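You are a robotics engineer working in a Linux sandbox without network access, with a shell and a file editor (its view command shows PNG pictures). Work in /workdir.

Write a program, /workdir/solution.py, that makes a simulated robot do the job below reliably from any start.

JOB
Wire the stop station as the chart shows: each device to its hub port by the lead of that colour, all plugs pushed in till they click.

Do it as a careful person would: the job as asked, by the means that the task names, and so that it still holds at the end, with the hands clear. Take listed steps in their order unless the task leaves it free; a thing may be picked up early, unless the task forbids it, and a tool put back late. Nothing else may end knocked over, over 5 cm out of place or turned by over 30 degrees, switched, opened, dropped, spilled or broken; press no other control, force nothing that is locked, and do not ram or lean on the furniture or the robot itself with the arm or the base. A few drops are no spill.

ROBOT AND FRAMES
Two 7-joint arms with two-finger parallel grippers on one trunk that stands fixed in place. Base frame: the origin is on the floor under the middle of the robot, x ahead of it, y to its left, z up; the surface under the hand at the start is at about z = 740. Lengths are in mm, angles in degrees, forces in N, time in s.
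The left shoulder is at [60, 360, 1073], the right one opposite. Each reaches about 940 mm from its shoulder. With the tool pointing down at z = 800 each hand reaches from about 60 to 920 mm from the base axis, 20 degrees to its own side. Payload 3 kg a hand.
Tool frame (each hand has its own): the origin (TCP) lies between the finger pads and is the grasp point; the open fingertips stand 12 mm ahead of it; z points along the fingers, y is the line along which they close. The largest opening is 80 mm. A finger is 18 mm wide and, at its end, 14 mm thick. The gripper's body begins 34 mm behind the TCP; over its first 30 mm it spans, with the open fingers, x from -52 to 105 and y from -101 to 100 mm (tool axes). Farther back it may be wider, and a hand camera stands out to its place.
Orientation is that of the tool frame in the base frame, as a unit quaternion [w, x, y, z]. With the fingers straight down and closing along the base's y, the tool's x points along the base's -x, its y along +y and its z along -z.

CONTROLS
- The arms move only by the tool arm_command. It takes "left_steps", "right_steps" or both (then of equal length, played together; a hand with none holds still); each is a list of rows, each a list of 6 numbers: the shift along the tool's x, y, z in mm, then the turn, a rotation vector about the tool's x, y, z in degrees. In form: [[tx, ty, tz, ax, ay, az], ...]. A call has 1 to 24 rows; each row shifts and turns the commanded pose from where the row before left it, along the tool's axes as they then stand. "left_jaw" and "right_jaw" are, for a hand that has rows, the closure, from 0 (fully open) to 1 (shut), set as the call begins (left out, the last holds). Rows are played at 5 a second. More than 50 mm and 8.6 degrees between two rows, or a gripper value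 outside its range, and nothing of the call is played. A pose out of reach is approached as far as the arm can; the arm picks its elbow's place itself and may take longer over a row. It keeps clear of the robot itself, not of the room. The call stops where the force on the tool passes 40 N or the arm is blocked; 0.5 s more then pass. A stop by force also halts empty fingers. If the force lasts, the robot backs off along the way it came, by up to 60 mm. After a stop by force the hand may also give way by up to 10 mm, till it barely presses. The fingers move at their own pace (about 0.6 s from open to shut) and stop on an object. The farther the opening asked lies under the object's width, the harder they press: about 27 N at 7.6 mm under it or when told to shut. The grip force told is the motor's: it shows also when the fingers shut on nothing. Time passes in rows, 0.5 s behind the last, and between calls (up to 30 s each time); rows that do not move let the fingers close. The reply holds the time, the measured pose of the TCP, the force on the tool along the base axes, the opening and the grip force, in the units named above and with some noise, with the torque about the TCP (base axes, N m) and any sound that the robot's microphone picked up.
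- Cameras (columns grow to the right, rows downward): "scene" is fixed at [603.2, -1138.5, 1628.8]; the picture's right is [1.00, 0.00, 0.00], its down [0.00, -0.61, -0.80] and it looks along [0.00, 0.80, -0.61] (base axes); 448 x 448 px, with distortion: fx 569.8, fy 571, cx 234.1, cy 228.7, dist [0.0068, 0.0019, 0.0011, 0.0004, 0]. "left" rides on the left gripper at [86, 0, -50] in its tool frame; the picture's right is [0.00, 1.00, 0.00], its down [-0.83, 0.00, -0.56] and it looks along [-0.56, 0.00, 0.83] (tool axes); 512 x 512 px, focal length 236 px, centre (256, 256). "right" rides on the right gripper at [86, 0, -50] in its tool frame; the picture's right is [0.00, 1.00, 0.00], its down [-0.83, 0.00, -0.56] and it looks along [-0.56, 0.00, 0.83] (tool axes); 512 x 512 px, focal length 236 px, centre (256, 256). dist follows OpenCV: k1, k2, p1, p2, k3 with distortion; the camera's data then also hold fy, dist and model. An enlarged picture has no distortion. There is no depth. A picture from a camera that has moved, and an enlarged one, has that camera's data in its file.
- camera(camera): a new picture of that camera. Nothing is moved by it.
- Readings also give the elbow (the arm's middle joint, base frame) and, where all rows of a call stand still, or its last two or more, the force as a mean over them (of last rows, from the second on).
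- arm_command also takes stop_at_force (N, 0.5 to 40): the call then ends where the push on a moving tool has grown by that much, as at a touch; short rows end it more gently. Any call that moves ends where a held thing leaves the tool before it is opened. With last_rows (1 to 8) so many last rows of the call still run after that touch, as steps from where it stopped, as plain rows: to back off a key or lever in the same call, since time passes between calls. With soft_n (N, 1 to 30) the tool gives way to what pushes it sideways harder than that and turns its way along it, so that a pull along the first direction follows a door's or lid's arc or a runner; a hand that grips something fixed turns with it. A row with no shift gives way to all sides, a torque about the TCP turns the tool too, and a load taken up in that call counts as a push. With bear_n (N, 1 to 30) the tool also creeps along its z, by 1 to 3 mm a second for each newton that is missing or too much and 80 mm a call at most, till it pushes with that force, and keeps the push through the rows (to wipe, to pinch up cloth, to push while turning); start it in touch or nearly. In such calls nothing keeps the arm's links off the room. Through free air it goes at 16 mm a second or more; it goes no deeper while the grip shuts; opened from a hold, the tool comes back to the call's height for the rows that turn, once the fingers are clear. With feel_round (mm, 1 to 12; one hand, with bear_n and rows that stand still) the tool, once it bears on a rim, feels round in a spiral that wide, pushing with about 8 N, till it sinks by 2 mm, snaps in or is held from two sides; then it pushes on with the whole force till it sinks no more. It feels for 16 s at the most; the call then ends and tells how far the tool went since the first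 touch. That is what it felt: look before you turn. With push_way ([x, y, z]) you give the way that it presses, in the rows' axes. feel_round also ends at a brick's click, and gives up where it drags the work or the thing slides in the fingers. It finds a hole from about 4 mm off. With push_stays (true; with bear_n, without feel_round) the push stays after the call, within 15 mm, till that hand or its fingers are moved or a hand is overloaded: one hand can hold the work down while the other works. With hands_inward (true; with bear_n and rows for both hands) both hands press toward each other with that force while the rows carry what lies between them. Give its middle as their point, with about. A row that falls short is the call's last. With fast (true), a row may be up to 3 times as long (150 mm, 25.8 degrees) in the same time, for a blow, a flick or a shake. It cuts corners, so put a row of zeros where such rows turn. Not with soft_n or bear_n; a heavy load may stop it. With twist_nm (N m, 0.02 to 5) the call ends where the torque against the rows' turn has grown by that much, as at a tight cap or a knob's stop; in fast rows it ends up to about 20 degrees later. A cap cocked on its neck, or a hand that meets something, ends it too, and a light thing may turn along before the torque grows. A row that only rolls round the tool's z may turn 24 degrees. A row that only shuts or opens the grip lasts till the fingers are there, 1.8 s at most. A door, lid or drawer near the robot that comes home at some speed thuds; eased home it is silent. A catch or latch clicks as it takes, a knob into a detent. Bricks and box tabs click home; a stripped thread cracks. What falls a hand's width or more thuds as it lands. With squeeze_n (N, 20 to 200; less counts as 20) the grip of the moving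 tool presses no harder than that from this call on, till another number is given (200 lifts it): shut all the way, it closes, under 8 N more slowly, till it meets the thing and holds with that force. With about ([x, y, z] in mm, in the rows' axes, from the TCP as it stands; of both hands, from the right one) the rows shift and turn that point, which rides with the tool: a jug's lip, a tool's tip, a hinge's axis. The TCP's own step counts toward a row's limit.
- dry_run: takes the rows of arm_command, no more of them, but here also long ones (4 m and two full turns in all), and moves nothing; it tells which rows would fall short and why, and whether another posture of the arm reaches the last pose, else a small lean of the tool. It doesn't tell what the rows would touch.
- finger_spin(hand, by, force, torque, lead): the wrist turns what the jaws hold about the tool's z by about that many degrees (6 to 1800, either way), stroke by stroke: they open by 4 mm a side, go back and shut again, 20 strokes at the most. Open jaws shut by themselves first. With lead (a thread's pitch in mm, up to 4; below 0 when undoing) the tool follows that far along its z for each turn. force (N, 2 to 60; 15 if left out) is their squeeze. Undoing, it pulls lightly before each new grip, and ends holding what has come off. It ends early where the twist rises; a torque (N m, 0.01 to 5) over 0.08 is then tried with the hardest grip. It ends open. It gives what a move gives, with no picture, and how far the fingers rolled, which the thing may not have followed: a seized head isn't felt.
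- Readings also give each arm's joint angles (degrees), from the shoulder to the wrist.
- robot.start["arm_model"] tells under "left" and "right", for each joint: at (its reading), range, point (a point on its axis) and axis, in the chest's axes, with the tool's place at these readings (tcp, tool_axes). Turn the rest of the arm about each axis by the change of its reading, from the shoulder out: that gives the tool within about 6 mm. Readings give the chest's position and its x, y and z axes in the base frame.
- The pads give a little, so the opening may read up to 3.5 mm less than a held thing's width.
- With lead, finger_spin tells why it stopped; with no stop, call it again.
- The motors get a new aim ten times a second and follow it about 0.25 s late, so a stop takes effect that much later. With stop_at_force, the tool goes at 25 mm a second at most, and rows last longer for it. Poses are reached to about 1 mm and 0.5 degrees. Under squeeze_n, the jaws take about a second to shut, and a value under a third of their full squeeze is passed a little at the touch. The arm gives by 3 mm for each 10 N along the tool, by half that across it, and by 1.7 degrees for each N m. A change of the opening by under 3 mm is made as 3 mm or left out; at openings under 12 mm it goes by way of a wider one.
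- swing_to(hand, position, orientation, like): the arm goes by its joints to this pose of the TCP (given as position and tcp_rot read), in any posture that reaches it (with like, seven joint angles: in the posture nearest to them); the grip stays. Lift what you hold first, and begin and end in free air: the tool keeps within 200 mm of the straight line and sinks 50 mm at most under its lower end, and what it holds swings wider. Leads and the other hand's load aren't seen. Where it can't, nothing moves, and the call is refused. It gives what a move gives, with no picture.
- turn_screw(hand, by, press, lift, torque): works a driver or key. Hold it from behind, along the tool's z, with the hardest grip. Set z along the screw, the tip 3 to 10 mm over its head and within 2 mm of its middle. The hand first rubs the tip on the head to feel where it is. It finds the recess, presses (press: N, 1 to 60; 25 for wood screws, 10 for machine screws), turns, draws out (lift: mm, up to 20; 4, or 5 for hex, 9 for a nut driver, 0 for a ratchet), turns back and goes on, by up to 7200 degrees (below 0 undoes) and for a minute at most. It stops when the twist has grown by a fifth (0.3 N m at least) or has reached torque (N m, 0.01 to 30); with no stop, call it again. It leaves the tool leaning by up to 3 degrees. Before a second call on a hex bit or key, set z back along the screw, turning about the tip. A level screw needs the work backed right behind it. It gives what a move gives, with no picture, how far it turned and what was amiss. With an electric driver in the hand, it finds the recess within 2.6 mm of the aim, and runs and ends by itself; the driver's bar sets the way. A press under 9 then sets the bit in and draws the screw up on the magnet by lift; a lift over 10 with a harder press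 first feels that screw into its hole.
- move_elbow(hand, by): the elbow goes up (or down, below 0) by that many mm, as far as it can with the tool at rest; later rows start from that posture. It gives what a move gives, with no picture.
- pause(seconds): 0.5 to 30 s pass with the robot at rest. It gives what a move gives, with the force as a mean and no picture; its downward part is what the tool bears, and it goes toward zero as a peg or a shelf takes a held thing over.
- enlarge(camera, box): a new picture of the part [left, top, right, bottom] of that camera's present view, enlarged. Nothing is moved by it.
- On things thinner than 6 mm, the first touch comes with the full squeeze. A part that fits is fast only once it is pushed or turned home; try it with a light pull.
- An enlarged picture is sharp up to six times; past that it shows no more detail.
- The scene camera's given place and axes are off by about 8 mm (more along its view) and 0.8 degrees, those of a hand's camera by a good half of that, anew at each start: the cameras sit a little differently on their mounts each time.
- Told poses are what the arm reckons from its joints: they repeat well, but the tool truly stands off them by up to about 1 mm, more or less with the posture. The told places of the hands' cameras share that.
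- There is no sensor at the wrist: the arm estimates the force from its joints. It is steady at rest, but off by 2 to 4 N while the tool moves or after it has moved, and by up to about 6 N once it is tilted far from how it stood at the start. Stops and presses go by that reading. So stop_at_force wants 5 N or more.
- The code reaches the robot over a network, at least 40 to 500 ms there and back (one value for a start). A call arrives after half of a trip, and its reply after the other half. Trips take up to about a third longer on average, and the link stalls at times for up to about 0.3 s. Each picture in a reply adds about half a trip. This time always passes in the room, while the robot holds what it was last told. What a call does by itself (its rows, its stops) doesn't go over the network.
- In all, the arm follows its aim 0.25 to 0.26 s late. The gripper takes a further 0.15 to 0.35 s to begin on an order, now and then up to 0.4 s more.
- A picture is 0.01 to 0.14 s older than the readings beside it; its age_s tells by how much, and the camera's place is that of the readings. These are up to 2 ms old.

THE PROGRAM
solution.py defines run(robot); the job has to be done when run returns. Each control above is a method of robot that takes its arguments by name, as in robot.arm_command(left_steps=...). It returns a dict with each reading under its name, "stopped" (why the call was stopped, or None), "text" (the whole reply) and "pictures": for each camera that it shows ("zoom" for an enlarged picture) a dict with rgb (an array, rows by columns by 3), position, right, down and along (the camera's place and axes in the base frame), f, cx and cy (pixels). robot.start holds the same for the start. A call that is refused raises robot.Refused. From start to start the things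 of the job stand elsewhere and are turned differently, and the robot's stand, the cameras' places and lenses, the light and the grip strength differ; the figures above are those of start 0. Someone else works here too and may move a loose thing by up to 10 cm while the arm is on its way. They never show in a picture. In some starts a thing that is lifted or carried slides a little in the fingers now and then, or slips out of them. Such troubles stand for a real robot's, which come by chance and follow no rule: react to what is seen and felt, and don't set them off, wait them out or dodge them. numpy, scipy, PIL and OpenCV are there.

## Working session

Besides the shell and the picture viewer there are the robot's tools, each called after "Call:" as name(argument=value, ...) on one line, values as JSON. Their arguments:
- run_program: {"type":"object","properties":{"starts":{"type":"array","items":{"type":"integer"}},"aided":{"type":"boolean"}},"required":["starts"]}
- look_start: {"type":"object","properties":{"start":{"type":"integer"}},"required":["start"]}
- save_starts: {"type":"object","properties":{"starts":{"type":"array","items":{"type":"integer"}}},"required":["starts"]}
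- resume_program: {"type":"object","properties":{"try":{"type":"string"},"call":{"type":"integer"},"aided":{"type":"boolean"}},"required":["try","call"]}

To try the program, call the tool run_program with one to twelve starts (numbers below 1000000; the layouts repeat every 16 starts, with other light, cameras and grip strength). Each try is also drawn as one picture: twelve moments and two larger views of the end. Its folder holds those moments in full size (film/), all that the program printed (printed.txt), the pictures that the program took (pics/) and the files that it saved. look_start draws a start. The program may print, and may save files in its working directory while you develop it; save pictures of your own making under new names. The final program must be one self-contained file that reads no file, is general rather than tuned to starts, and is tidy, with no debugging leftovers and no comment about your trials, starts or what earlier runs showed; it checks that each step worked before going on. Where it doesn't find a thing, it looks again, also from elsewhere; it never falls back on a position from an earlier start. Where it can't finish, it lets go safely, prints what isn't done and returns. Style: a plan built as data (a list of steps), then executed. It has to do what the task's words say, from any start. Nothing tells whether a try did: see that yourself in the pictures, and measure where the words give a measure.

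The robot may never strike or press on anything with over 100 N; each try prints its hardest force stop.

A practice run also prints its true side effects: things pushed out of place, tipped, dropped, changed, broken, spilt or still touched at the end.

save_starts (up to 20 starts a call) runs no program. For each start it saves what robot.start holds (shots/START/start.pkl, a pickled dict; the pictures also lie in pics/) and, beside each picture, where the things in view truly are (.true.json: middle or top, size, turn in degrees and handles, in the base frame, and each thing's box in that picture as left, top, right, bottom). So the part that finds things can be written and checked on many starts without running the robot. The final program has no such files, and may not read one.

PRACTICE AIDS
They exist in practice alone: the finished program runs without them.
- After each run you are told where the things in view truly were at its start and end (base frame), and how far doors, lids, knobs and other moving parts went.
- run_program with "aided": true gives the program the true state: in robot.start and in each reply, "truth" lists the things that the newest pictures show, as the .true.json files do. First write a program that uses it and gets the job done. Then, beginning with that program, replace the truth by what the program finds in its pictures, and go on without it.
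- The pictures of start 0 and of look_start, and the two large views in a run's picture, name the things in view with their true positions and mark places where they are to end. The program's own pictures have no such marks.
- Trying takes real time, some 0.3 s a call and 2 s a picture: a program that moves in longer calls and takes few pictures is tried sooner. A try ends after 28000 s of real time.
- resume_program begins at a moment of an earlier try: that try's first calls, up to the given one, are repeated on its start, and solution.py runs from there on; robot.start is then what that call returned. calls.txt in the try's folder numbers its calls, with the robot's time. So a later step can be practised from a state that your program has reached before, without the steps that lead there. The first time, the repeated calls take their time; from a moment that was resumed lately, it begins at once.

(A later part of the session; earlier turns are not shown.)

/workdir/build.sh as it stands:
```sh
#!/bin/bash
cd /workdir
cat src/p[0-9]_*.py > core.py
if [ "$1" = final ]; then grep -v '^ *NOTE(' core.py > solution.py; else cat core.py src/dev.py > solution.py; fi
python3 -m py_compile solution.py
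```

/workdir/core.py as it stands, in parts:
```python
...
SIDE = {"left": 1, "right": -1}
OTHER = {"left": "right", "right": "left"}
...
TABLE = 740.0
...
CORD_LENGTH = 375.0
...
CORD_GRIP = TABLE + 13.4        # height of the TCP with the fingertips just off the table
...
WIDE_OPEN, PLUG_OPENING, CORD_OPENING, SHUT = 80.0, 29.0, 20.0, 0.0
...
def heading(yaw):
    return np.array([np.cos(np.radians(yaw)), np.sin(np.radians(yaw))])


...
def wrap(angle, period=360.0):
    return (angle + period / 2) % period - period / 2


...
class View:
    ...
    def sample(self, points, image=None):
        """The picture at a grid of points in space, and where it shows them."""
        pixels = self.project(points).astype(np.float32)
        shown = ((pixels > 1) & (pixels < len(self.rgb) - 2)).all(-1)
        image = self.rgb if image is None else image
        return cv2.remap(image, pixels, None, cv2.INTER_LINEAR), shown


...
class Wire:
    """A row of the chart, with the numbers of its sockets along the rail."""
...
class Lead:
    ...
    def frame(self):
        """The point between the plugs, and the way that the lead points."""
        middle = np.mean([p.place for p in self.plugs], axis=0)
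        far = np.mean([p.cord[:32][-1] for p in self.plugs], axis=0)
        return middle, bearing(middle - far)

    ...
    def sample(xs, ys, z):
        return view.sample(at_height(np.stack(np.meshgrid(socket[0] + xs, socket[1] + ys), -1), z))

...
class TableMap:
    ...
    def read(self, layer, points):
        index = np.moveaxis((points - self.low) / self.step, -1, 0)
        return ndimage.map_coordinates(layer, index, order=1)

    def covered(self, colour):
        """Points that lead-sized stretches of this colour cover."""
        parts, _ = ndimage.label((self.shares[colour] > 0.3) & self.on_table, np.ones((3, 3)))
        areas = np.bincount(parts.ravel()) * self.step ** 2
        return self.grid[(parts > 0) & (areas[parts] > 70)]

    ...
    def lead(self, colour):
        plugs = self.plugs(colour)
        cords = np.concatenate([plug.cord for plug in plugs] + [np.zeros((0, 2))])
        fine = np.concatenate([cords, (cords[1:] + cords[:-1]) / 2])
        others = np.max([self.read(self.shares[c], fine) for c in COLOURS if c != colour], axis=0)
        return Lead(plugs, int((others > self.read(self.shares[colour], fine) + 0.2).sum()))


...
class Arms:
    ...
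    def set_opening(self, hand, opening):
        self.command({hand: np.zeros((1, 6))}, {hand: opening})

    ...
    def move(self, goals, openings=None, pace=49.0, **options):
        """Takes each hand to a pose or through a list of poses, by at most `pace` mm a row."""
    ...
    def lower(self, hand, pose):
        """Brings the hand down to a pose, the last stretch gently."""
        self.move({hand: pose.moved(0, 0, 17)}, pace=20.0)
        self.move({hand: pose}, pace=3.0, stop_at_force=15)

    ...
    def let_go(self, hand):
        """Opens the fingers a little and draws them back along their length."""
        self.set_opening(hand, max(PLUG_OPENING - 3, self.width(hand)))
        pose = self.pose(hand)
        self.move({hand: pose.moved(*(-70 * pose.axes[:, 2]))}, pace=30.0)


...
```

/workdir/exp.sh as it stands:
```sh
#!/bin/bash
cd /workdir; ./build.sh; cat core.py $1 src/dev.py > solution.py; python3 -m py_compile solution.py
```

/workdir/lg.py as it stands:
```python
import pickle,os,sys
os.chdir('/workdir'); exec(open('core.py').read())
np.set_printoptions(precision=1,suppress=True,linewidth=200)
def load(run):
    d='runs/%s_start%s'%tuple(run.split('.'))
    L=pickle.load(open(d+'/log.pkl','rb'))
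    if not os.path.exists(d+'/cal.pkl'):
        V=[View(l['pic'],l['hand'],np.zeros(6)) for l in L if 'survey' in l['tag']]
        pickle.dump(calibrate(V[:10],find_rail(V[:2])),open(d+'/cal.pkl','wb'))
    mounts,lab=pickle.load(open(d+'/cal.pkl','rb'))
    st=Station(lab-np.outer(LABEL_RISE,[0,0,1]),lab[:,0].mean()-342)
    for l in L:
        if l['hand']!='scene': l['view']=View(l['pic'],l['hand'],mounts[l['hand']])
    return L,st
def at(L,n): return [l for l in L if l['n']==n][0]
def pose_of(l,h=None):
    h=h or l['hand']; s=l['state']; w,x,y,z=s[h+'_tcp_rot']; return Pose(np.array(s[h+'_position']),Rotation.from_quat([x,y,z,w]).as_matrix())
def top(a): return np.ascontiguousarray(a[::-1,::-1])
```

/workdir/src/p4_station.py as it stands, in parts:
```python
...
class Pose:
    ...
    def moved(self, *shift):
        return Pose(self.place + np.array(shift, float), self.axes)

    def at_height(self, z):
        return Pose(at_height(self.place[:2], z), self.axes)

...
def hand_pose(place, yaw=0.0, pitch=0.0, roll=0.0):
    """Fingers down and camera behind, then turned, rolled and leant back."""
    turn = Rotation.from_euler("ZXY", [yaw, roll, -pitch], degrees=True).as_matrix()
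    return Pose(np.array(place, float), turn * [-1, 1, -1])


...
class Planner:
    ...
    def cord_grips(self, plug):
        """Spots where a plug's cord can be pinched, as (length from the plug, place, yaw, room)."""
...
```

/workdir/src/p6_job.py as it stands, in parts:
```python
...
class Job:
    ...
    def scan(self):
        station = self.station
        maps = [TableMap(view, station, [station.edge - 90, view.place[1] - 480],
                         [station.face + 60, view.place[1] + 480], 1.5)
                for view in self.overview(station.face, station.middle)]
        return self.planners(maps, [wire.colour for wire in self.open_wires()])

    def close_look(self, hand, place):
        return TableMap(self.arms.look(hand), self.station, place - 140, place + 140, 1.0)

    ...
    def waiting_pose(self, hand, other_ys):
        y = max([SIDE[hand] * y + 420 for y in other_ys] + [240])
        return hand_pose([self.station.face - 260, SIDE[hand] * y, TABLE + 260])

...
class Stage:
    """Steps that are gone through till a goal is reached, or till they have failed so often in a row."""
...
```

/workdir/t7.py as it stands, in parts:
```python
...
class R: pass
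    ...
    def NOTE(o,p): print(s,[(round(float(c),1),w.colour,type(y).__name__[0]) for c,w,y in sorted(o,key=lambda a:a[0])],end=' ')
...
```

Call:
run_program(starts=[32,33,34,35,36,37,38,39], aided=true)

```text
start 32: the program ran to its end; ended at 442 s after 298 calls; force stops 0; side effects: none; picture: runs/021_start32/film.png
truly, at the start (base frame, mm): yellow lead middle [609.0, -226.0, 743.0]; yellow plug middle [724.0, -191.0, 747.0], turned -86.0 degrees; yellow plug middle [728.0, -243.0, 747.0], turned -86.0 degrees; green lead middle [442.0, 309.0, 743.0]; green plug middle [555.0, 351.0, 747.0], turned -82.0 degrees; green plug middle [562.0, 299.0, 747.0], turned -82.0 degrees; red lead middle [630.0, -397.0, 743.0]; red plug middle [748.0, -374.0, 747.0], turned -91.0 degrees; red plug middle [747.0, -426.0, 747.0], turned -91.0 degrees; blue lead middle [528.0, -24.0, 743.0]; blue plug middle [607.0, 67.0, 747.0], turned -54.0 degrees; blue plug middle [638.0, 25.0, 747.0], turned -53.0 degrees; white lead middle [607.0, 101.0, 743.0]; white plug middle [708.0, 100.0, 747.0], turned -79.0 degrees; white plug middle [718.0, 49.0, 747.0], turned -79.0 degrees
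truly, at the end (base frame, mm): yellow lead middle [622.0, 176.0, 765.0]; yellow plug middle [727.0, 275.0, 785.0], turned -90.0 degrees; yellow plug middle [727.0, 75.0, 785.0], turned -90.0 degrees; green lead middle [623.0, 98.0, 763.0]; green plug middle [727.0, 200.0, 785.0], turned -90.0 degrees; green plug middle [727.0, -5.0, 785.0], turned -90.0 degrees; red lead middle [631.0, -8.0, 768.0]; red plug middle [727.0, 115.0, 785.0], turned -90.0 degrees; red plug middle [726.0, -130.0, 786.0], turned -90.0 degrees; blue lead middle [629.0, -85.0, 768.0]; blue plug middle [727.0, 35.0, 785.0], turned -90.0 degrees; blue plug middle [726.0, -205.0, 785.0], turned -90.0 degrees; white lead middle [360.0, 115.0, 697.0]; white plug middle [448.0, 166.0, 748.0], turned -69.0 degrees; white plug middle [448.0, 46.0, 748.0], turned -88.0 degrees
Not done: plugging in the leads. The white lead is not in.

start 33: the program ran to its end; ended at 447 s after 294 calls; force stops 0; side effects: none; picture: runs/021_start33/film.png
truly, at the start (base frame, mm): yellow lead middle [452.0, -189.0, 743.0]; yellow plug middle [544.0, -111.0, 747.0], turned -62.0 degrees; yellow plug middle [569.0, -157.0, 747.0], turned -62.0 degrees; green lead middle [598.0, 397.0, 743.0]; green plug middle [716.0, 373.0, 747.0], turned -114.0 degrees; green plug middle [695.0, 325.0, 747.0], turned -114.0 degrees; red lead middle [576.0, -282.0, 743.0]; red plug middle [688.0, -237.0, 747.0], turned -81.0 degrees; red plug middle [697.0, -289.0, 747.0], turned -81.0 degrees; blue lead middle [510.0, 27.0, 743.0]; blue plug middle [620.0, 77.0, 747.0], turned -78.0 degrees; blue plug middle [630.0, 26.0, 747.0], turned -78.0 degrees; white lead middle [597.0, 246.0, 743.0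]; white plug middle [716.0, 265.0, 747.0], turned -93.0 degrees; white plug middle [713.0, 213.0, 747.0], turned -93.0 degrees
truly, at the end (base frame, mm): yellow lead middle [622.0, 176.0, 766.0]; yellow plug middle [727.0, 275.0, 785.0], turned -89.0 degrees; yellow plug middle [726.0, 75.0, 785.0], turned -90.0 degrees; green lead middle [622.0, 97.0, 765.0]; green plug middle [726.0, 200.0, 785.0], turned -89.0 degrees; green plug middle [726.0, -5.0, 785.0], turned -90.0 degrees; red lead middle [459.0, -331.0, 743.0]; red plug middle [552.0, -258.0, 747.0], turned -69.0 degrees; red plug middle [586.0, -322.0, 748.0], turned -75.0 degrees; blue lead middle [630.0, -86.0, 764.0]; blue plug middle [726.0, 34.0, 786.0], turned -89.0 degrees; blue plug middle [726.0, -205.0, 785.0], turned -90.0 degrees; white lead middle [628.0, -164.0, 766.0]; white plug middle [726.0, -45.0, 786.0], turned -89.0 degrees; white plug middle [726.0, -280.0, 785.0], turned -90.0 degrees
Not done: plugging in the leads. The red lead is not in.

start 34: the program ran to its end; ended at 374 s after 253 calls; force stops 0; side effects: ss yellow lead a on the floor; ss yellow lead b on the floor; picture: runs/021_start34/film.png
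truly, at the start (base frame, mm): yellow lead middle [516.0, 15.0, 747.0]; yellow plug middle [640.0, 13.0, 748.0], turned -103.0 degrees; yellow plug middle [620.0, -42.0, 750.0], turned -104.0 degrees; green lead middle [472.0, 472.0, 743.0]; green plug middle [593.0, 475.0, 747.0], turned -101.0 degrees; green plug middle [583.0, 424.0, 747.0], turned -101.0 degrees; red lead middle [609.0, -75.0, 743.0]; red plug middle [723.0, -115.0, 747.0], turned -125.0 degrees; red plug middle [693.0, -158.0, 747.0], turned -125.0 degrees; blue lead middle [542.0, 40.0, 743.0]; blue plug middle [625.0, 127.0, 747.0], turned -59.0 degrees; blue plug middle [655.0, 84.0, 747.0], turned -55.0 degrees; white lead middle [610.0, 318.0, 743.0]; white plug middle [696.0, 403.0, 747.0], turned -58.0 degrees; white plug middle [724.0, 358.0, 747.0], turned -58.0 degrees
truly, at the end (base frame, mm): yellow lead middle [339.0, 5.0, 7.0]; yellow plug middle [432.0, 113.0, 8.0], turned 118.0 degrees; green lead middle [472.0, 472.0, 743.0]; green plug middle [593.0, 475.0, 747.0], turned -101.0 degrees; green plug middle [583.0, 424.0, 747.0], turned -101.0 degrees; red lead middle [631.0, 91.0, 764.0]; red plug middle [727.0, 215.0, 785.0], turned -90.0 degrees; red plug middle [727.0, -30.0, 785.0], turned -91.0 degrees; blue lead middle [629.0, 15.0, 767.0]; blue plug middle [727.0, 135.0, 785.0], turned -90.0 degrees; blue plug middle [727.0, -105.0, 785.0], turned -91.0 degrees; white lead middle [628.0, -63.0, 763.0]; white plug middle [727.0, 55.0, 785.0], turned -90.0 degrees; white plug middle [727.0, -180.0, 785.0], turned -90.0 degrees
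Not done: plugging in the leads. The yellow lead is not in. The green lead is not in.

start 35: the program ran to its end; ended at 415 s after 293 calls; force stops 0; side effects: none; picture: runs/021_start35/film.png
truly, at the start (base frame, mm): yellow lead middle [568.0, -183.0, 743.0]; yellow plug middle [673.0, -125.0, 747.0], turned -74.0 degrees; yellow plug middle [688.0, -174.0, 747.0], turned -74.0 degrees; green lead middle [475.0, 270.0, 743.0]; green plug middle [595.0, 285.0, 747.0], turned -95.0 degrees; green plug middle [591.0, 233.0, 747.0], turned -95.0 degrees; red lead middle [576.0, -320.0, 743.0]; red plug middle [671.0, -246.0, 747.0], turned -65.0 degrees; red plug middle [693.0, -293.0, 747.0], turned -65.0 degrees; blue lead middle [599.0, -28.0, 743.0]; blue plug middle [708.0, 22.0, 747.0], turned -78.0 degrees; blue plug middle [719.0, -29.0, 747.0], turned -78.0 degrees; white lead middle [602.0, 136.0, 743.0]; white plug middle [722.0, 124.0, 747.0], turned -108.0 degrees; white plug middle [706.0, 75.0, 747.0], turned -108.0 degrees
truly, at the end (base frame, mm): yellow lead middle [622.0, 125.0, 765.0]; yellow plug middle [727.0, 225.0, 785.0], turned -89.0 degrees; yellow plug middle [726.0, 25.0, 786.0], turned -91.0 degrees; green lead middle [623.0, 49.0, 763.0]; green plug middle [727.0, 150.0, 785.0], turned -90.0 degrees; green plug middle [727.0, -55.0, 785.0], turned -90.0 degrees; red lead middle [630.0, -59.0, 768.0]; red plug middle [727.0, 65.0, 785.0], turned -89.0 degrees; red plug middle [726.0, -180.0, 785.0], turned -91.0 degrees; blue lead middle [629.0, -135.0, 768.0]; blue plug middle [726.0, -15.0, 785.0], turned -89.0 degrees; blue plug middle [726.0, -255.0, 785.0], turned -91.0 degrees; white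 lead middle [370.0, 130.0, 736.0]; white plug middle [487.0, 86.0, 748.0], turned -91.0 degrees
Not done: plugging in the leads. The white lead is not in.

start 36: the program ran to its end; ended at 572 s after 328 calls; force stops 0; side effects: none; picture: runs/021_start36/film.png
truly, at the start (base frame, mm): yellow lead middle [501.0, -167.0, 743.0]; yellow plug middle [620.0, -188.0, 747.0], turned -112.0 degrees; yellow plug middle [600.0, -236.0, 747.0], turned -112.0 degrees; green lead middle [566.0, 315.0, 743.0]; green plug middle [650.0, 399.0, 747.0], turned -58.0 degrees; green plug middle [680.0, 358.0, 747.0], turned -58.0 degrees; red lead middle [487.0, -253.0, 743.0]; red plug middle [601.0, -292.0, 747.0], turned -122.0 degrees; red plug middle [574.0, -337.0, 747.0], turned -122.0 degrees; blue lead middle [591.0, -3.0, 743.0]; blue plug middle [711.0, 11.0, 747.0], turned -96.0 degrees; blue plug middle [705.0, -41.0, 747.0], turned -96.0 degrees; white lead middle [516.0, 254.0, 747.0]; white plug middle [625.0, 210.0, 747.0], turned 72.0 degrees; white plug middle [593.0, 172.0, 748.0], turned 37.0 degrees
truly, at the end (base frame, mm): yellow lead middle [622.0, 177.0, 765.0]; yellow plug middle [727.0, 275.0, 785.0], turned -90.0 degrees; yellow plug middle [726.0, 75.0, 786.0], turned -91.0 degrees; green lead middle [622.0, 98.0, 767.0]; green plug middle [727.0, 200.0, 785.0], turned -90.0 degrees; green plug middle [726.0, -5.0, 785.0], turned -91.0 degrees; red lead middle [631.0, -9.0, 765.0]; red plug middle [727.0, 115.0, 785.0], turned -89.0 degrees; red plug middle [726.0, -130.0, 785.0], turned -91.0 degrees; blue lead middle [630.0, -86.0, 764.0]; blue plug middle [726.0, 35.0, 785.0], turned -89.0 degrees;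 blue plug middle [726.0, -205.0, 785.0], turned -91.0 degrees; white lead middle [551.0, 159.0, 751.0]; white plug middle [661.0, 128.0, 748.0], turned 89.0 degrees; white plug middle [569.0, 43.0, 748.0], turned 13.0 degrees
Not done: plugging in the leads. The white lead is not in.

start 37: the program ran to its end; ended at 518 s after 353 calls; force stops 0; side effects: none; picture: runs/021_start37/film.png
truly, at the start (base frame, mm): yellow lead middle [471.0, -118.0, 743.0]; yellow plug middle [591.0, -127.0, 747.0], turned -107.0 degrees; yellow plug middle [576.0, -177.0, 747.0], turned -107.0 degrees; green lead middle [453.0, 253.0, 743.0]; green plug middle [573.0, 264.0, 747.0], turned -97.0 degrees; green plug middle [567.0, 213.0, 747.0], turned -97.0 degrees; red lead middle [568.0, -248.0, 743.0]; red plug middle [680.0, -291.0, 747.0], turned -123.0 degrees; red plug middle [652.0, -334.0, 747.0], turned -123.0 degrees; blue lead middle [513.0, 33.0, 743.0]; blue plug middle [621.0, -20.0, 747.0], turned -129.0 degrees; blue plug middle [588.0, -60.0, 747.0], turned -129.0 degrees; white lead middle [502.0, 135.0, 743.0]; white plug middle [620.0, 158.0, 747.0], turned -91.0 degrees; white plug middle [619.0, 106.0, 747.0], turned -91.0 degrees
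truly, at the end (base frame, mm): yellow lead middle [357.0, -142.0, 709.0]; yellow plug middle [448.0, -186.0, 749.0], turned 47.0 degrees; yellow plug middle [459.0, -167.0, 748.0], turned 82.0 degrees; green lead middle [623.0, 49.0, 763.0]; green plug middle [727.0, 150.0, 785.0], turned -89.0 degrees; green plug middle [726.0, -55.0, 785.0], turned -91.0 degrees; red lead middle [631.0, -58.0, 765.0]; red plug middle [727.0, 65.0, 785.0], turned -89.0 degrees; red plug middle [726.0, -180.0, 785.0], turned -91.0 degrees; blue lead middle [629.0, -135.0, 768.0]; blue plug middle [727.0, -15.0, 785.0], turned -89.0 degrees; blue plug middle [727.0, -255.0, 785.0], turned -90.0 degrees; white lead middle [628.0, -214.0, 764.0]; white plug middle [727.0, -95.0, 785.0], turned -89.0 degrees; white plug middle [726.0, -330.0, 785.0], turned -91.0 degrees
Not done: plugging in the leads. The yellow lead is not in.

start 38: the program ran to its end; ended at 518 s after 311 calls; force stops 0; side effects: none; picture: runs/021_start38/film.png
truly, at the start (base frame, mm): yellow lead middle [487.0, -214.0, 743.0]; yellow plug middle [605.0, -190.0, 747.0], turned -91.0 degrees; yellow plug middle [604.0, -242.0, 747.0], turned -91.0 degrees; green lead middle [620.0, 398.0, 743.0]; green plug middle [740.0, 379.0, 747.0], turned -111.0 degrees; green plug middle [721.0, 331.0, 747.0], turned -111.0 degrees; red lead middle [596.0, -331.0, 743.0]; red plug middle [714.0, -305.0, 747.0], turned -90.0 degrees; red plug middle [714.0, -357.0, 747.0], turned -90.0 degrees; blue lead middle [601.0, 19.0, 743.0]; blue plug middle [721.0, 16.0, 747.0], turned -104.0 degrees; blue plug middle [709.0, -34.0, 747.0], turned -104.0 degrees; white lead middle [560.0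, 181.0, 743.0]; white plug middle [679.0, 166.0, 747.0], turned -110.0 degrees; white plug middle [662.0, 117.0, 747.0], turned -110.0 degrees
truly, at the end (base frame, mm): yellow lead middle [622.0, 176.0, 765.0]; yellow plug middle [727.0, 275.0, 785.0], turned -90.0 degrees; yellow plug middle [726.0, 75.0, 785.0], turned -91.0 degrees; green lead middle [623.0, 98.0, 764.0]; green plug middle [727.0, 200.0, 785.0], turned -90.0 degrees; green plug middle [727.0, -5.0, 785.0], turned -91.0 degrees; red lead middle [629.0, -8.0, 770.0]; red plug middle [727.0, 115.0, 785.0], turned -90.0 degrees; red plug middle [727.0, -130.0, 785.0], turned -90.0 degrees; blue lead middle [630.0, -85.0, 765.0]; blue plug middle [726.0, 34.0, 785.0], turned -89.0 degrees; blue plug middle [727.0, -205.0, 785.0], turned -90.0 degrees; white lead middle [628.0, -164.0, 764.0]; white plug middle [726.0, -46.0, 785.0], turned -89.0 degrees; white plug middle [727.0, -280.0, 785.0], turned -90.0 degrees; wiring chart middle [1016.0, -31.0, 873.0], turned -73.0 degrees
All leads are plugged in as the chart shows.

start 39: the program ran to its end; ended at 510 s after 284 calls; force stops 0; side effects: ss green lead a on the floor; ss green lead b on the floor; picture: runs/021_start39/film.png
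truly, at the start (base frame, mm): yellow lead middle [490.0, -97.0, 743.0]; yellow plug middle [610.0, -86.0, 747.0], turned -97.0 degrees; yellow plug middle [603.0, -137.0, 747.0], turned -97.0 degrees; green lead middle [502.0, 263.0, 743.0]; green plug middle [601.0, 333.0, 747.0], turned -67.0 degrees; green plug middle [619.0, 286.0, 748.0], turned -65.0 degrees; red lead middle [550.0, -347.0, 743.0]; red plug middle [671.0, -349.0, 747.0], turned -103.0 degrees; red plug middle [659.0, -399.0, 747.0], turned -103.0 degrees; blue lead middle [578.0, 131.0, 743.0]; blue plug middle [695.0, 103.0, 747.0], turned -116.0 degrees; blue plug middle [672.0, 56.0, 747.0], turned -116.0 degrees; white lead middle [603.0, 220.0, 744.0]; white plug middle [722.0, 208.0, 747.0], turned -109.0 degrees; white plug middle [707.0, 158.0, 747.0], turned -109.0 degrees
truly, at the end (base frame, mm): yellow lead middle [622.0, 175.0, 764.0]; yellow plug middle [727.0, 275.0, 785.0], turned -90.0 degrees; yellow plug middle [727.0, 75.0, 785.0], turned -90.0 degrees; green lead middle [197.0, 454.0, 6.0]; green plug middle [179.0, 319.0, 8.0], turned 8.0 degrees; green plug middle [314.0, 384.0, 8.0], turned 39.0 degrees; red lead middle [631.0, -9.0, 765.0]; red plug middle [727.0, 115.0, 785.0], turned -89.0 degrees; red plug middle [726.0, -130.0, 785.0], turned -91.0 degrees; blue lead middle [630.0, -85.0, 764.0]; blue plug middle [726.0, 34.0, 785.0], turned -89.0 degrees; blue plug middle [726.0, -205.0, 785.0], turned -91.0 degrees; white lead middle [454.0, 359.0, 743.0]; white plug middle [492.0, 241.0, 747.0], turned -171.0 degrees; white plug middle [465.0, 248.0, 748.0], turned -156.0 degrees
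Not done: plugging in the leads. The green lead is not in. The white lead is not in.
```

```bash
cd /workdir && python3 sm.py 021
```

```text
start32 (0) Not done: plugging in the leads. The white lead is not in. 
    30:green-Tr(3.4) * * 65:yellow-Dr(7.9) 77:yellow-Tl(-2.0) * * 113:red-Dr(11.1) 126:red-Tr(-1.4) * * 161:blue-Dr(25.3) 173:blue-Tl(-2.2) * * 210:white-Dl(40.9) 
    !214 lay_out the white lead has moved 
    
    !220 lay_out no lead lies where it can be taken 
    223:white-Dl(40.4) 236:white-Dl(7.8) 249:white-Dl(8.5) 
    !263 lay_out no lead lies where it can be taken 
    
    !268 lay_out no lead lies where it can be taken 
    
    !273 lay_out no lead lies where it can be taken 
    
    !278 lay_out no lead lies where it can be taken 
    
    !283 lay_out no lead lies where it can be taken 
    
    !288 lay_out no lead lies where it can be taken 
    
    !293 lay_out no lead lies where it can be taken 
    
    !298 lay_out no lead lies where it can be taken 
   
start33 (1) Not done: plugging in the leads. The red lead is not in. 
    30:blue-Tl(0.1) * * 66:white-Dl(4.8) 79:white-Tr(-5.1) * * 116:green-Dl(7.9) 129:green-Tr(-3.4) 
    !134 take_first_plug the green lead has moved 
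    139:green-Dl(0.2) 151:green-Tr(1.1) * * 187:yellow-Dr(11.4) 200:yellow-Dr(0.8) 212:yellow-Tl(-4.6) * * 246:red-Dr(23.6) [short 255] 
    !257 lay_out the right hand did not arrive 
    [short 258] 
    !258 recover free_hands the right hand did not arrive
    [short 259] 
    !261 lay_out the right hand did not arrive 
    [short 262] 
    !262 recover free_hands the right hand did not arrive
    [short 263] 
    !265 lay_out the right hand did not arrive 
    [short 266] 
    !266 recover free_hands the right hand did not arrive
    [short 267] 
    !269 lay_out the right hand did not arrive 
    [short 270] 
    !270 recover free_hands the right hand did not arrive
    [short 271] 
    !273 lay_out the right hand did not arrive 
    [short 274] 
    !274 recover free_hands the right hand did not arrive
    [short 275] 
    !277 lay_out the right hand did not arrive 
    [short 278] 
    !278 recover free_hands the right hand did not arrive
    [short 279] 
    !281 lay_out the right hand did not arrive 
    [short 282] 
    !282 recover free_hands the right hand did not arrive
    [short 283] 
    !285 lay_out the right hand did not arrive 
    [short 286] 
    !286 recover free_hands the right hand did not arrive
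    [short 287] 
    !289 lay_out the right hand did not arrive 
    [short 290] 
    !290 recover free_hands the right hand did not arrive
    [short 291] 
    !293 lay_out the right hand did not arrive 
    [short 294] 
    !294 recover free_hands the right hand did not arrive
   
start34 (2) Not done: plugging in the leads. The yellow lead is not in. The green lead is not in. 
    30:white-Dl(7.8) 42:white-Dl(0.3) 56:white-Tr(-3.3) * * 93:red-Dr(35.1) 108:red-Tl(-4.5) * * 142:yellow-Dl(38.0) 154:blue-Dl(27.7) [thud 160] 167:blue-Tl(-4.4) * * 
    !203 lay_out no lead lies where it can be taken 
    
    !209 lay_out no lead lies where it can be taken 
    
    !215 lay_out no lead lies where it can be taken 
    
    !220 lay_out no lead lies where it can be taken 
    
    !226 lay_out no lead lies where it can be taken 
    
    !232 lay_out no lead lies where it can be taken 
    
    !237 lay_out no lead lies where it can be taken 
    
    !242 lay_out no lead lies where it can be taken 
    
    !248 lay_out no lead lies where it can be taken 
    
    !253 lay_out no lead lies where it can be taken 
   
start35 (3) Not done: plugging in the leads. The white lead is not in. 
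    
    !20 survey too few labels are seen 
    
    !41 survey too few labels are seen 
    73:green-Tr(3.2) * * 108:yellow-Tl(4.6) * * 144:red-Dr(8.0) 156:red-Tl(-3.2) * * 191:blue-Dr(37.0) 204:blue-Tl(-4.6) * * 244:white-Dl(40.8) [short 254] 
    !256 lay_out the left hand did not arrive 
    [short 257] 
    !257 recover free_hands the left hand did not arrive
    [short 258] 
    !260 lay_out the left hand did not arrive 
    [short 261] 
    !261 recover free_hands the left hand did not arrive
    [short 262] 
    !264 lay_out the left hand did not arrive 
    [short 265] 
    !265 recover free_hands the left hand did not arrive
    [short 266] 
    !268 lay_out the left hand did not arrive 
    [short 269] 
    !269 recover free_hands the left hand did not arrive
    [short 270] 
    !272 lay_out the left hand did not arrive 
    [short 273] 
    !273 recover free_hands the left hand did not arrive
    [short 274] 
    !276 lay_out the left hand did not arrive 
    [short 277] 
    !277 recover free_hands the left hand did not arrive
    [short 278] 
    !280 lay_out the left hand did not arrive 
    [short 281] 
    !281 recover free_hands the left hand did not arrive
    [short 282] 
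    !284 lay_out the left hand did not arrive 
    [short 285] 
    !285 recover free_hands the left hand did not arrive
    [short 286] 
    !288 lay_out the left hand did not arrive 
    [short 289] 
    !289 recover free_hands the left hand did not arrive
    [short 290] 
    !292 lay_out the left hand did not arrive 
    [short 293] 
    !293 recover free_hands the left hand did not arrive
   
start36 (4) Not done: plugging in the leads. The white lead is not in. 
    30:blue-Tl(0.8) * * 66:white-Dl(4.2) 78:white-Dl(0.7) 
    !82 lay_out the white lead has moved 
    87:white-Dl(5.9) 
    !91 lay_out the white lead has moved 
    95:red-Tr(3.2) * * 131:yellow-Dr(6.0) 143:yellow-Tl(-5.2) * * 178:green-Dl(7.5) 190:green-Dl(-0.9) 204:green-Tr(0.4) * * 
    !242 lay_out no lead lies where it can be taken 
    
    !247 lay_out no lead lies where it can be taken 
    250:white-Dl(43.8) 
    !257 lay_out the white cord was missed 
    263:white-Dl(42.4) 
    !267 lay_out the white lead has moved 
    
    !273 lay_out no lead lies where it can be taken 
    276:white-Dl(46.8) 
    !283 lay_out the white cord was missed 
    289:white-Dl(53.0) 
    !293 lay_out the white lead has moved 
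    297:white-Dl(56.5) 
    !301 lay_out the white lead has moved 
    305:white-Dl(56.5) 
    !312 lay_out the white cord was missed 
    318:white-Dl(68.4) 
    !325 lay_out the white cord was missed 
   
start37 (5) Not done: plugging in the leads. The yellow lead is not in. 
    30:green-Tl(2.4) * * 66:yellow-Tr(4.9) 
    !81 take_second_plug the second yellow plug does not lie free 
    92:red-Dr(6.8) 104:red-Tr(-3.2) * * 140:yellow-Dr(5.3) 152:yellow-Dr(-0.4) 164:yellow-Dr(2.7) 178:yellow-Dr(-0.8) 190:yellow-Dr(7.4) 204:white-Dl(9.6) 
    !214 lay_out no lead lies where it can be taken 
    218:white-Tl(-0.9) * * 255:blue-Dr(11.7) 267:blue-Tl(-6.0) * * 
    !306 lay_out no lead lies where it can be taken 
    
    !312 lay_out no lead lies where it can be taken 
    
    !317 lay_out no lead lies where it can be taken 
    
    !322 lay_out no lead lies where it can be taken 
    
    !328 lay_out no lead lies where it can be taken 
    
    !333 lay_out no lead lies where it can be taken 
    
    !338 lay_out no lead lies where it can be taken 
    
    !343 lay_out no lead lies where it can be taken 
    
    !348 lay_out no lead lies where it can be taken 
    
    !353 lay_out no lead lies where it can be taken 
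   
start38 (6) All leads are plugged in as the chart shows. 
    36:white-Tl(1.2) * * 73:blue-Dl(5.5) 85:blue-Tr(-5.5) * * 122:green-Dl(7.5) 135:green-Tr(-5.5) 
    !140 take_first_plug the green lead has moved 
    144:green-Dl(-0.6) 156:green-Tr(0.2) * * 192:yellow-Dr(7.8) 205:yellow-Tr(-5.9) * * 243:red-Dr(5.4) 255:red-Dr(-2.4) 267:red-Dr(-0.8) 280:red-Tl(-6.0) * *
start39 (7) Not done: plugging in the leads. The green lead is not in. The white lead is not in. 
    36:blue-Tr(2.7) * * 73:red-Dr(7.3) 86:red-Dr(-1.8) 98:red-Tl(-3.3) * * 135:yellow-Dr(16.1) 147:yellow-Tr(0.3) * * 186:green-Dl(31.7) 199:white-Dl(35.7) 211:white-Dl(2.6) [thud 219] [thud 220] 223:white-Dl(11.4) 
    !239 lay_out no lead lies where it can be taken 
    
    !244 lay_out no lead lies where it can be taken 
    
    !249 lay_out no lead lies where it can be taken 
    
    !254 lay_out no lead lies where it can be taken 
    
    !259 lay_out no lead lies where it can be taken 
    
    !264 lay_out no lead lies where it can be taken 
    
    !269 lay_out no lead lies where it can be taken 
    
    !274 lay_out no lead lies where it can be taken 
    
    !279 lay_out no lead lies where it can be taken 
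    
    !284 lay_out no lead lies where it can be taken 
   
```

```bash
cd /workdir && cat > tv.py <<'EOF'
# top views of the scans with the chosen drags: tv.py 021.32[:from-to] ...
exec(open('lg.py').read())
import re
ims=[]; S=0.62; cols=2
for a in sys.argv[1:]:
    if a.startswith('c='): cols=int(a[2:]); S={2:0.62,3:0.5,1:1.0}[cols]; continue
    run,_,rng=a.partition(':'); lo,hi=map(int,rng.split('-')) if rng else (0,999)
    L,st=load(run); T=open('runs/%s_start%s/trace.txt'%tuple(run.split('.'))).read()
    ov=[l for l in L if 'lay_out' in l['tag'] and l['pic']['position'][2]>1000]
    for l,r in zip(ov[::2],ov[1::2]):
        if not lo<=r['n']<=hi: continue
        xs=np.arange(st.face+30,st.edge-110,-1/S); ys=np.arange(600,-500,-1/S)
        g=at_height(np.stack(np.meshgrid(xs,ys,indexing='ij'),-1),TABLE+3)
        A,_=l['view'].sample(g); B,_=r['view'].sample(g)
        im=np.where((g[...,1]>(l['view'].place[1]+r['view'].place[1])/2)[...,None],A,B); im=np.clip(im*120/np.median(im),0,255).astype(np.uint8).copy()
        P=lambda x,y:(int((600-y)*S),int((xs[0]-x)*S))
        m=re.search(r'\n%d camera right\n  # \n +([^\n]*)'%r['n'],T); txt=m.group(1) if m else ''
        if 'drag' in txt:
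            v=[float(x) for x in re.findall(r'-?\d+\.?\d*',txt.split('[',1)[1])]; p=[P(*v[i:i+2]) for i in (0,2,4)]
            cv2.polylines(im,[np.array(p)],False,(255,0,255),1); cv2.circle(im,p[0],4,(255,0,255),1)
        for y in range(-400,601,200): cv2.putText(im,str(y),(P(0,y)[0]-8,im.shape[0]-3),0,0.35,(0,255,255),1)
        cv2.putText(im,'%s %d %s'%(run,r['n'],' '.join(txt.split()[:4])),(3,12),0,0.45,(255,255,0),1)
        ims.append(im)
h=max(i.shape[0] for i in ims); ims=[np.pad(i,((0,h-i.shape[0]+3),(0,3),(0,0))) for i in ims]
while len(ims)%cols: ims.append(ims[0]*0)
cv2.imwrite('v/s.png',np.vstack([np.hstack(ims[i:i+cols]) for i in range(0,len(ims),cols)])[...,::-1])
EOF
sed -i "s/V=\[View(l\['pic'\],l\['hand'\],np.zeros(6)) for l in L if 'survey' in l\['tag'\]\]/V=[View(l['pic'],l['hand'],np.zeros(6)) for l in L if 'survey' in l['tag']][-12:]/" lg.py; python3 tv.py c=3 021.32:100-265 021.34:25-205
```

```text
/workdir/tv.py:15: RuntimeWarning: divide by zero encountered in divide
  im=np.where((g[...,1]>(l['view'].place[1]+r['view'].place[1])/2)[...,None],A,B); im=np.clip(im*120/np.median(im),0,255).astype(np.uint8).copy()
/workdir/tv.py:15: RuntimeWarning: invalid value encountered in divide
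  im=np.where((g[...,1]>(l['view'].place[1]+r['view'].place[1])/2)[...,None],A,B); im=np.clip(im*120/np.median(im),0,255).astype(np.uint8).copy()
/workdir/tv.py:15: RuntimeWarning: invalid value encountered in cast
  im=np.where((g[...,1]>(l['view'].place[1]+r['view'].place[1])/2)[...,None],A,B); im=np.clip(im*120/np.median(im),0,255).astype(np.uint8).copy()
```

View /workdir/v/s.png

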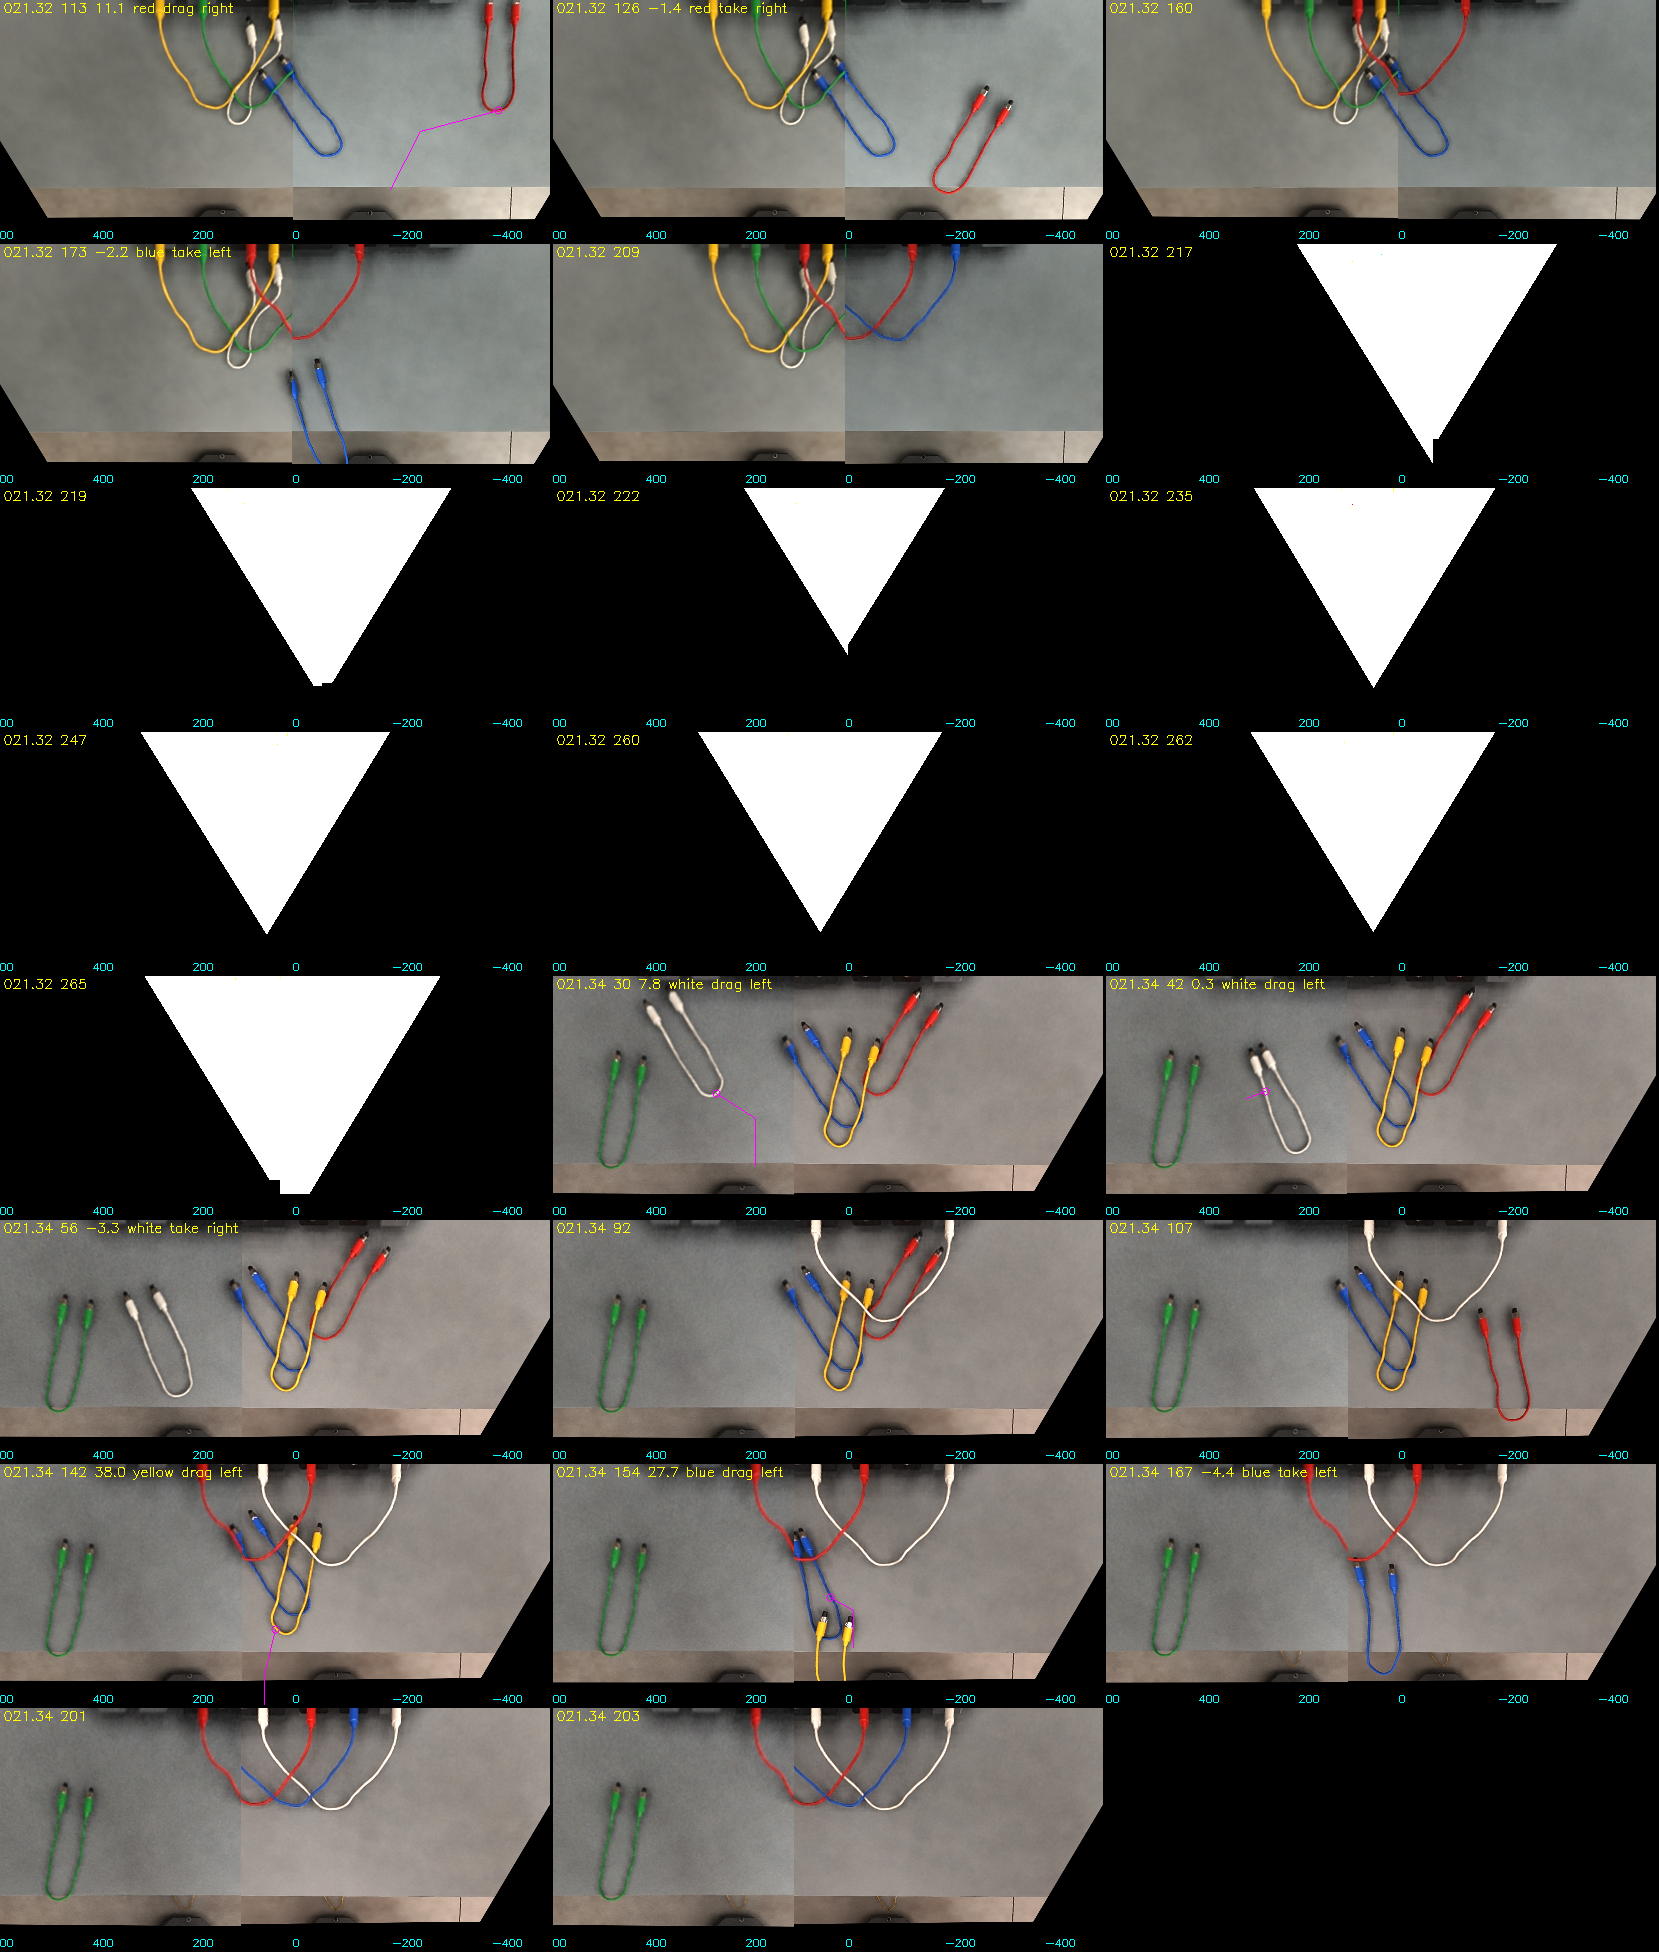

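```bash
cd /workdir && cat > e9.py <<'EOF'

def air(job, colour, goal, yaw, R=240, pace=25, snap=False, end=90):
    arms = job.arms
    pl = job.scan()[colour]
    NOTE("", [(0, Wire(colour, 0, 0), "")], {colour: pl})
    grips = [(abs(l - CORD_LENGTH / 2), *p, y) for plug in pl.lead.plugs for l, p, y, room in pl.cord_grips(plug)]
    _, *place, gy = min(grips)
    middle, lyaw = pl.lead.frame()
    hand = "left" if place[1] > 0 else "right"
    side = SIDE[hand]
    gy = wrap(gy + 90 * side, 180) - 90 * side
    grip = hand_pose(at_height(place, CORD_GRIP), gy)
    arms.move({hand: grip.moved(0, 0, 85), OTHER[hand]: job.waiting_pose(OTHER[hand], [place[1], goal[1]])}, {hand: CORD_OPENING})
    seen = job.close_look(hand, grip.place[:2]).covered(colour)
    near = seen[np.linalg.norm(seen - grip.place[:2], axis=1) < 10]
    grip = grip.moved(*at_height(near.mean(0) - grip.place[:2], 0))
    arms.lower(hand, grip)
    arms.set_opening(hand, SHUT)
    up = [hand_pose([*(grip.place[:2] + R * (1 - np.cos(a)) * heading(lyaw) * 0.8), CORD_GRIP + (R + 30) * np.sin(a)], gy) for a in np.radians(np.arange(10, 91, 10))]
    nose = np.array(goal) + 25 * heading(yaw)
    down = [hand_pose([*(nose - R * np.sin(a) * heading(yaw)), CORD_GRIP + (R - 10) * np.cos(a)], yaw - 90 * side) for a in np.radians(np.arange(0, end + 1, 10))]
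    arms.move({hand: up + [down[0].moved(0, 0, 40)]}, pace=pace)
    if snap:
        arms.robot.camera(camera="scene")
    arms.move({hand: down}, pace=pace)
    if snap:
        arms.robot.camera(camera="scene")
    arms.let_go(hand)
    NOTE("laid", goal, yaw)


def trial(job):
    job.wires = [Wire("blue", 8, 4)]
    f = job.station.face
    air(job, "blue", (f - 110, 40), 0, snap=True)
    air(job, "blue", (f - 110, 40), 0)
    air(job, "blue", (f - 140, 20), -20, R=250)
    air(job, "blue", (f - 200, 40), 10, pace=15)
    job.scan()


PLAN = [PLAN[0], Stage("x", [trial], lambda job: job.wires, 1)]
EOF
./exp.sh e9.py; sed -n 1,22p runs/021_start35/trace.txt | cut -c1-150 | grep -v camera
```

```text
  # survey
1 t 1.2 l [540.2, 220.7, 1040.0] F [2.1, 0.1, 1.0] w 80.0   
1 t 1.2 r [540.9, -220.2, 1039.8] F [1.5, -0.4, 0.2] w 80.0   
4 t 5.2 l [540.9, 220.8, 1040.1] F [1.3, 0.1, 1.2] w 80.0   
5 t 9.1 r [541.4, -220.5, 1039.9] F [1.9, -0.6, 1.0] w 80.0   
6 t 11.6 l [558.5, 102.5, 909.3] F [1.7, -0.2, 1.8] w 80.0   
6 t 11.6 r [558.1, -197.7, 909.7] F [2.2, 0.8, -0.6] w 80.0   
9 t 13.7 l [643.5, 142.7, 900.7] F [0.0, -0.1, 1.4] w 80.0   
9 t 13.7 r [644.3, -237.2, 900.8] F [0.1, 0.5, 2.5] w 80.0   
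12 t 15.9 l [684.7, 102.8, 845.3] F [2.2, -0.4, 2.9] w 80.0   
12 t 15.9 r [684.2, -197.4, 845.2] F [0.5, 0.1, 0.0] w 80.0   
15 t 17.3 l [684.7, 103.2, 889.2] F [3.0, -0.6, 0.8] w 80.0   
15 t 17.3 r [684.3, -198.1, 890.0] F [0.4, 1.3, 1.1] w 80.0   
16 t 18.8 l [634.5, 142.9, 865.5] F [2.2, -0.3, 2.5] w 80.0   
```

Call:
run_program(starts=[1], aided=true)

```text
start 1: the program ran to its end; ended at 152 s after 81 calls; force stops 0; side effects: none; picture: runs/022_start1/film.png
truly, at the start (base frame, mm): yellow lead middle [452.0, -189.0, 743.0]; yellow plug middle [544.0, -111.0, 747.0], turned -62.0 degrees; yellow plug middle [569.0, -157.0, 747.0], turned -62.0 degrees; green lead middle [598.0, 397.0, 743.0]; green plug middle [716.0, 373.0, 747.0], turned -114.0 degrees; green plug middle [695.0, 325.0, 747.0], turned -114.0 degrees; red lead middle [576.0, -282.0, 743.0]; red plug middle [688.0, -237.0, 747.0], turned -81.0 degrees; red plug middle [697.0, -289.0, 747.0], turned -81.0 degrees; blue lead middle [510.0, 27.0, 743.0]; blue plug middle [620.0, 77.0, 747.0], turned -78.0 degrees; blue plug middle [630.0, 26.0, 747.0], turned -78.0 degrees; white lead middle [597.0, 246.0, 743.0]; white plug middle [716.0, 265.0, 747.0], turned -93.0 degrees; white plug middle [713.0, 213.0, 747.0], turned -93.0 degrees
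truly, at the end (base frame, mm): yellow lead middle [452.0, -189.0, 743.0]; yellow plug middle [544.0, -111.0, 747.0], turned -62.0 degrees; yellow plug middle [569.0, -157.0, 747.0], turned -62.0 degrees; green lead middle [598.0, 397.0, 743.0]; green plug middle [716.0, 373.0, 747.0], turned -114.0 degrees; green plug middle [695.0, 325.0, 747.0], turned -114.0 degrees; red lead middle [576.0, -282.0, 743.0]; red plug middle [688.0, -237.0, 747.0], turned -81.0 degrees; red plug middle [697.0, -289.0, 747.0], turned -81.0 degrees; blue lead middle [403.0, -2.0, 737.0]; blue plug middle [548.0, 5.0, 748.0], turned -92.0 degrees; blue plug middle [451.0, -115.0, 748.0], turned -133.0 degrees; white lead middle [597.0, 246.0, 743.0]; white plug middle [716.0, 265.0, 747.0], turned -93.0 degrees; white plug middle [713.0, 213.0, 747.0], turned -93.0 degrees
All leads are plugged in as the chart shows.
```

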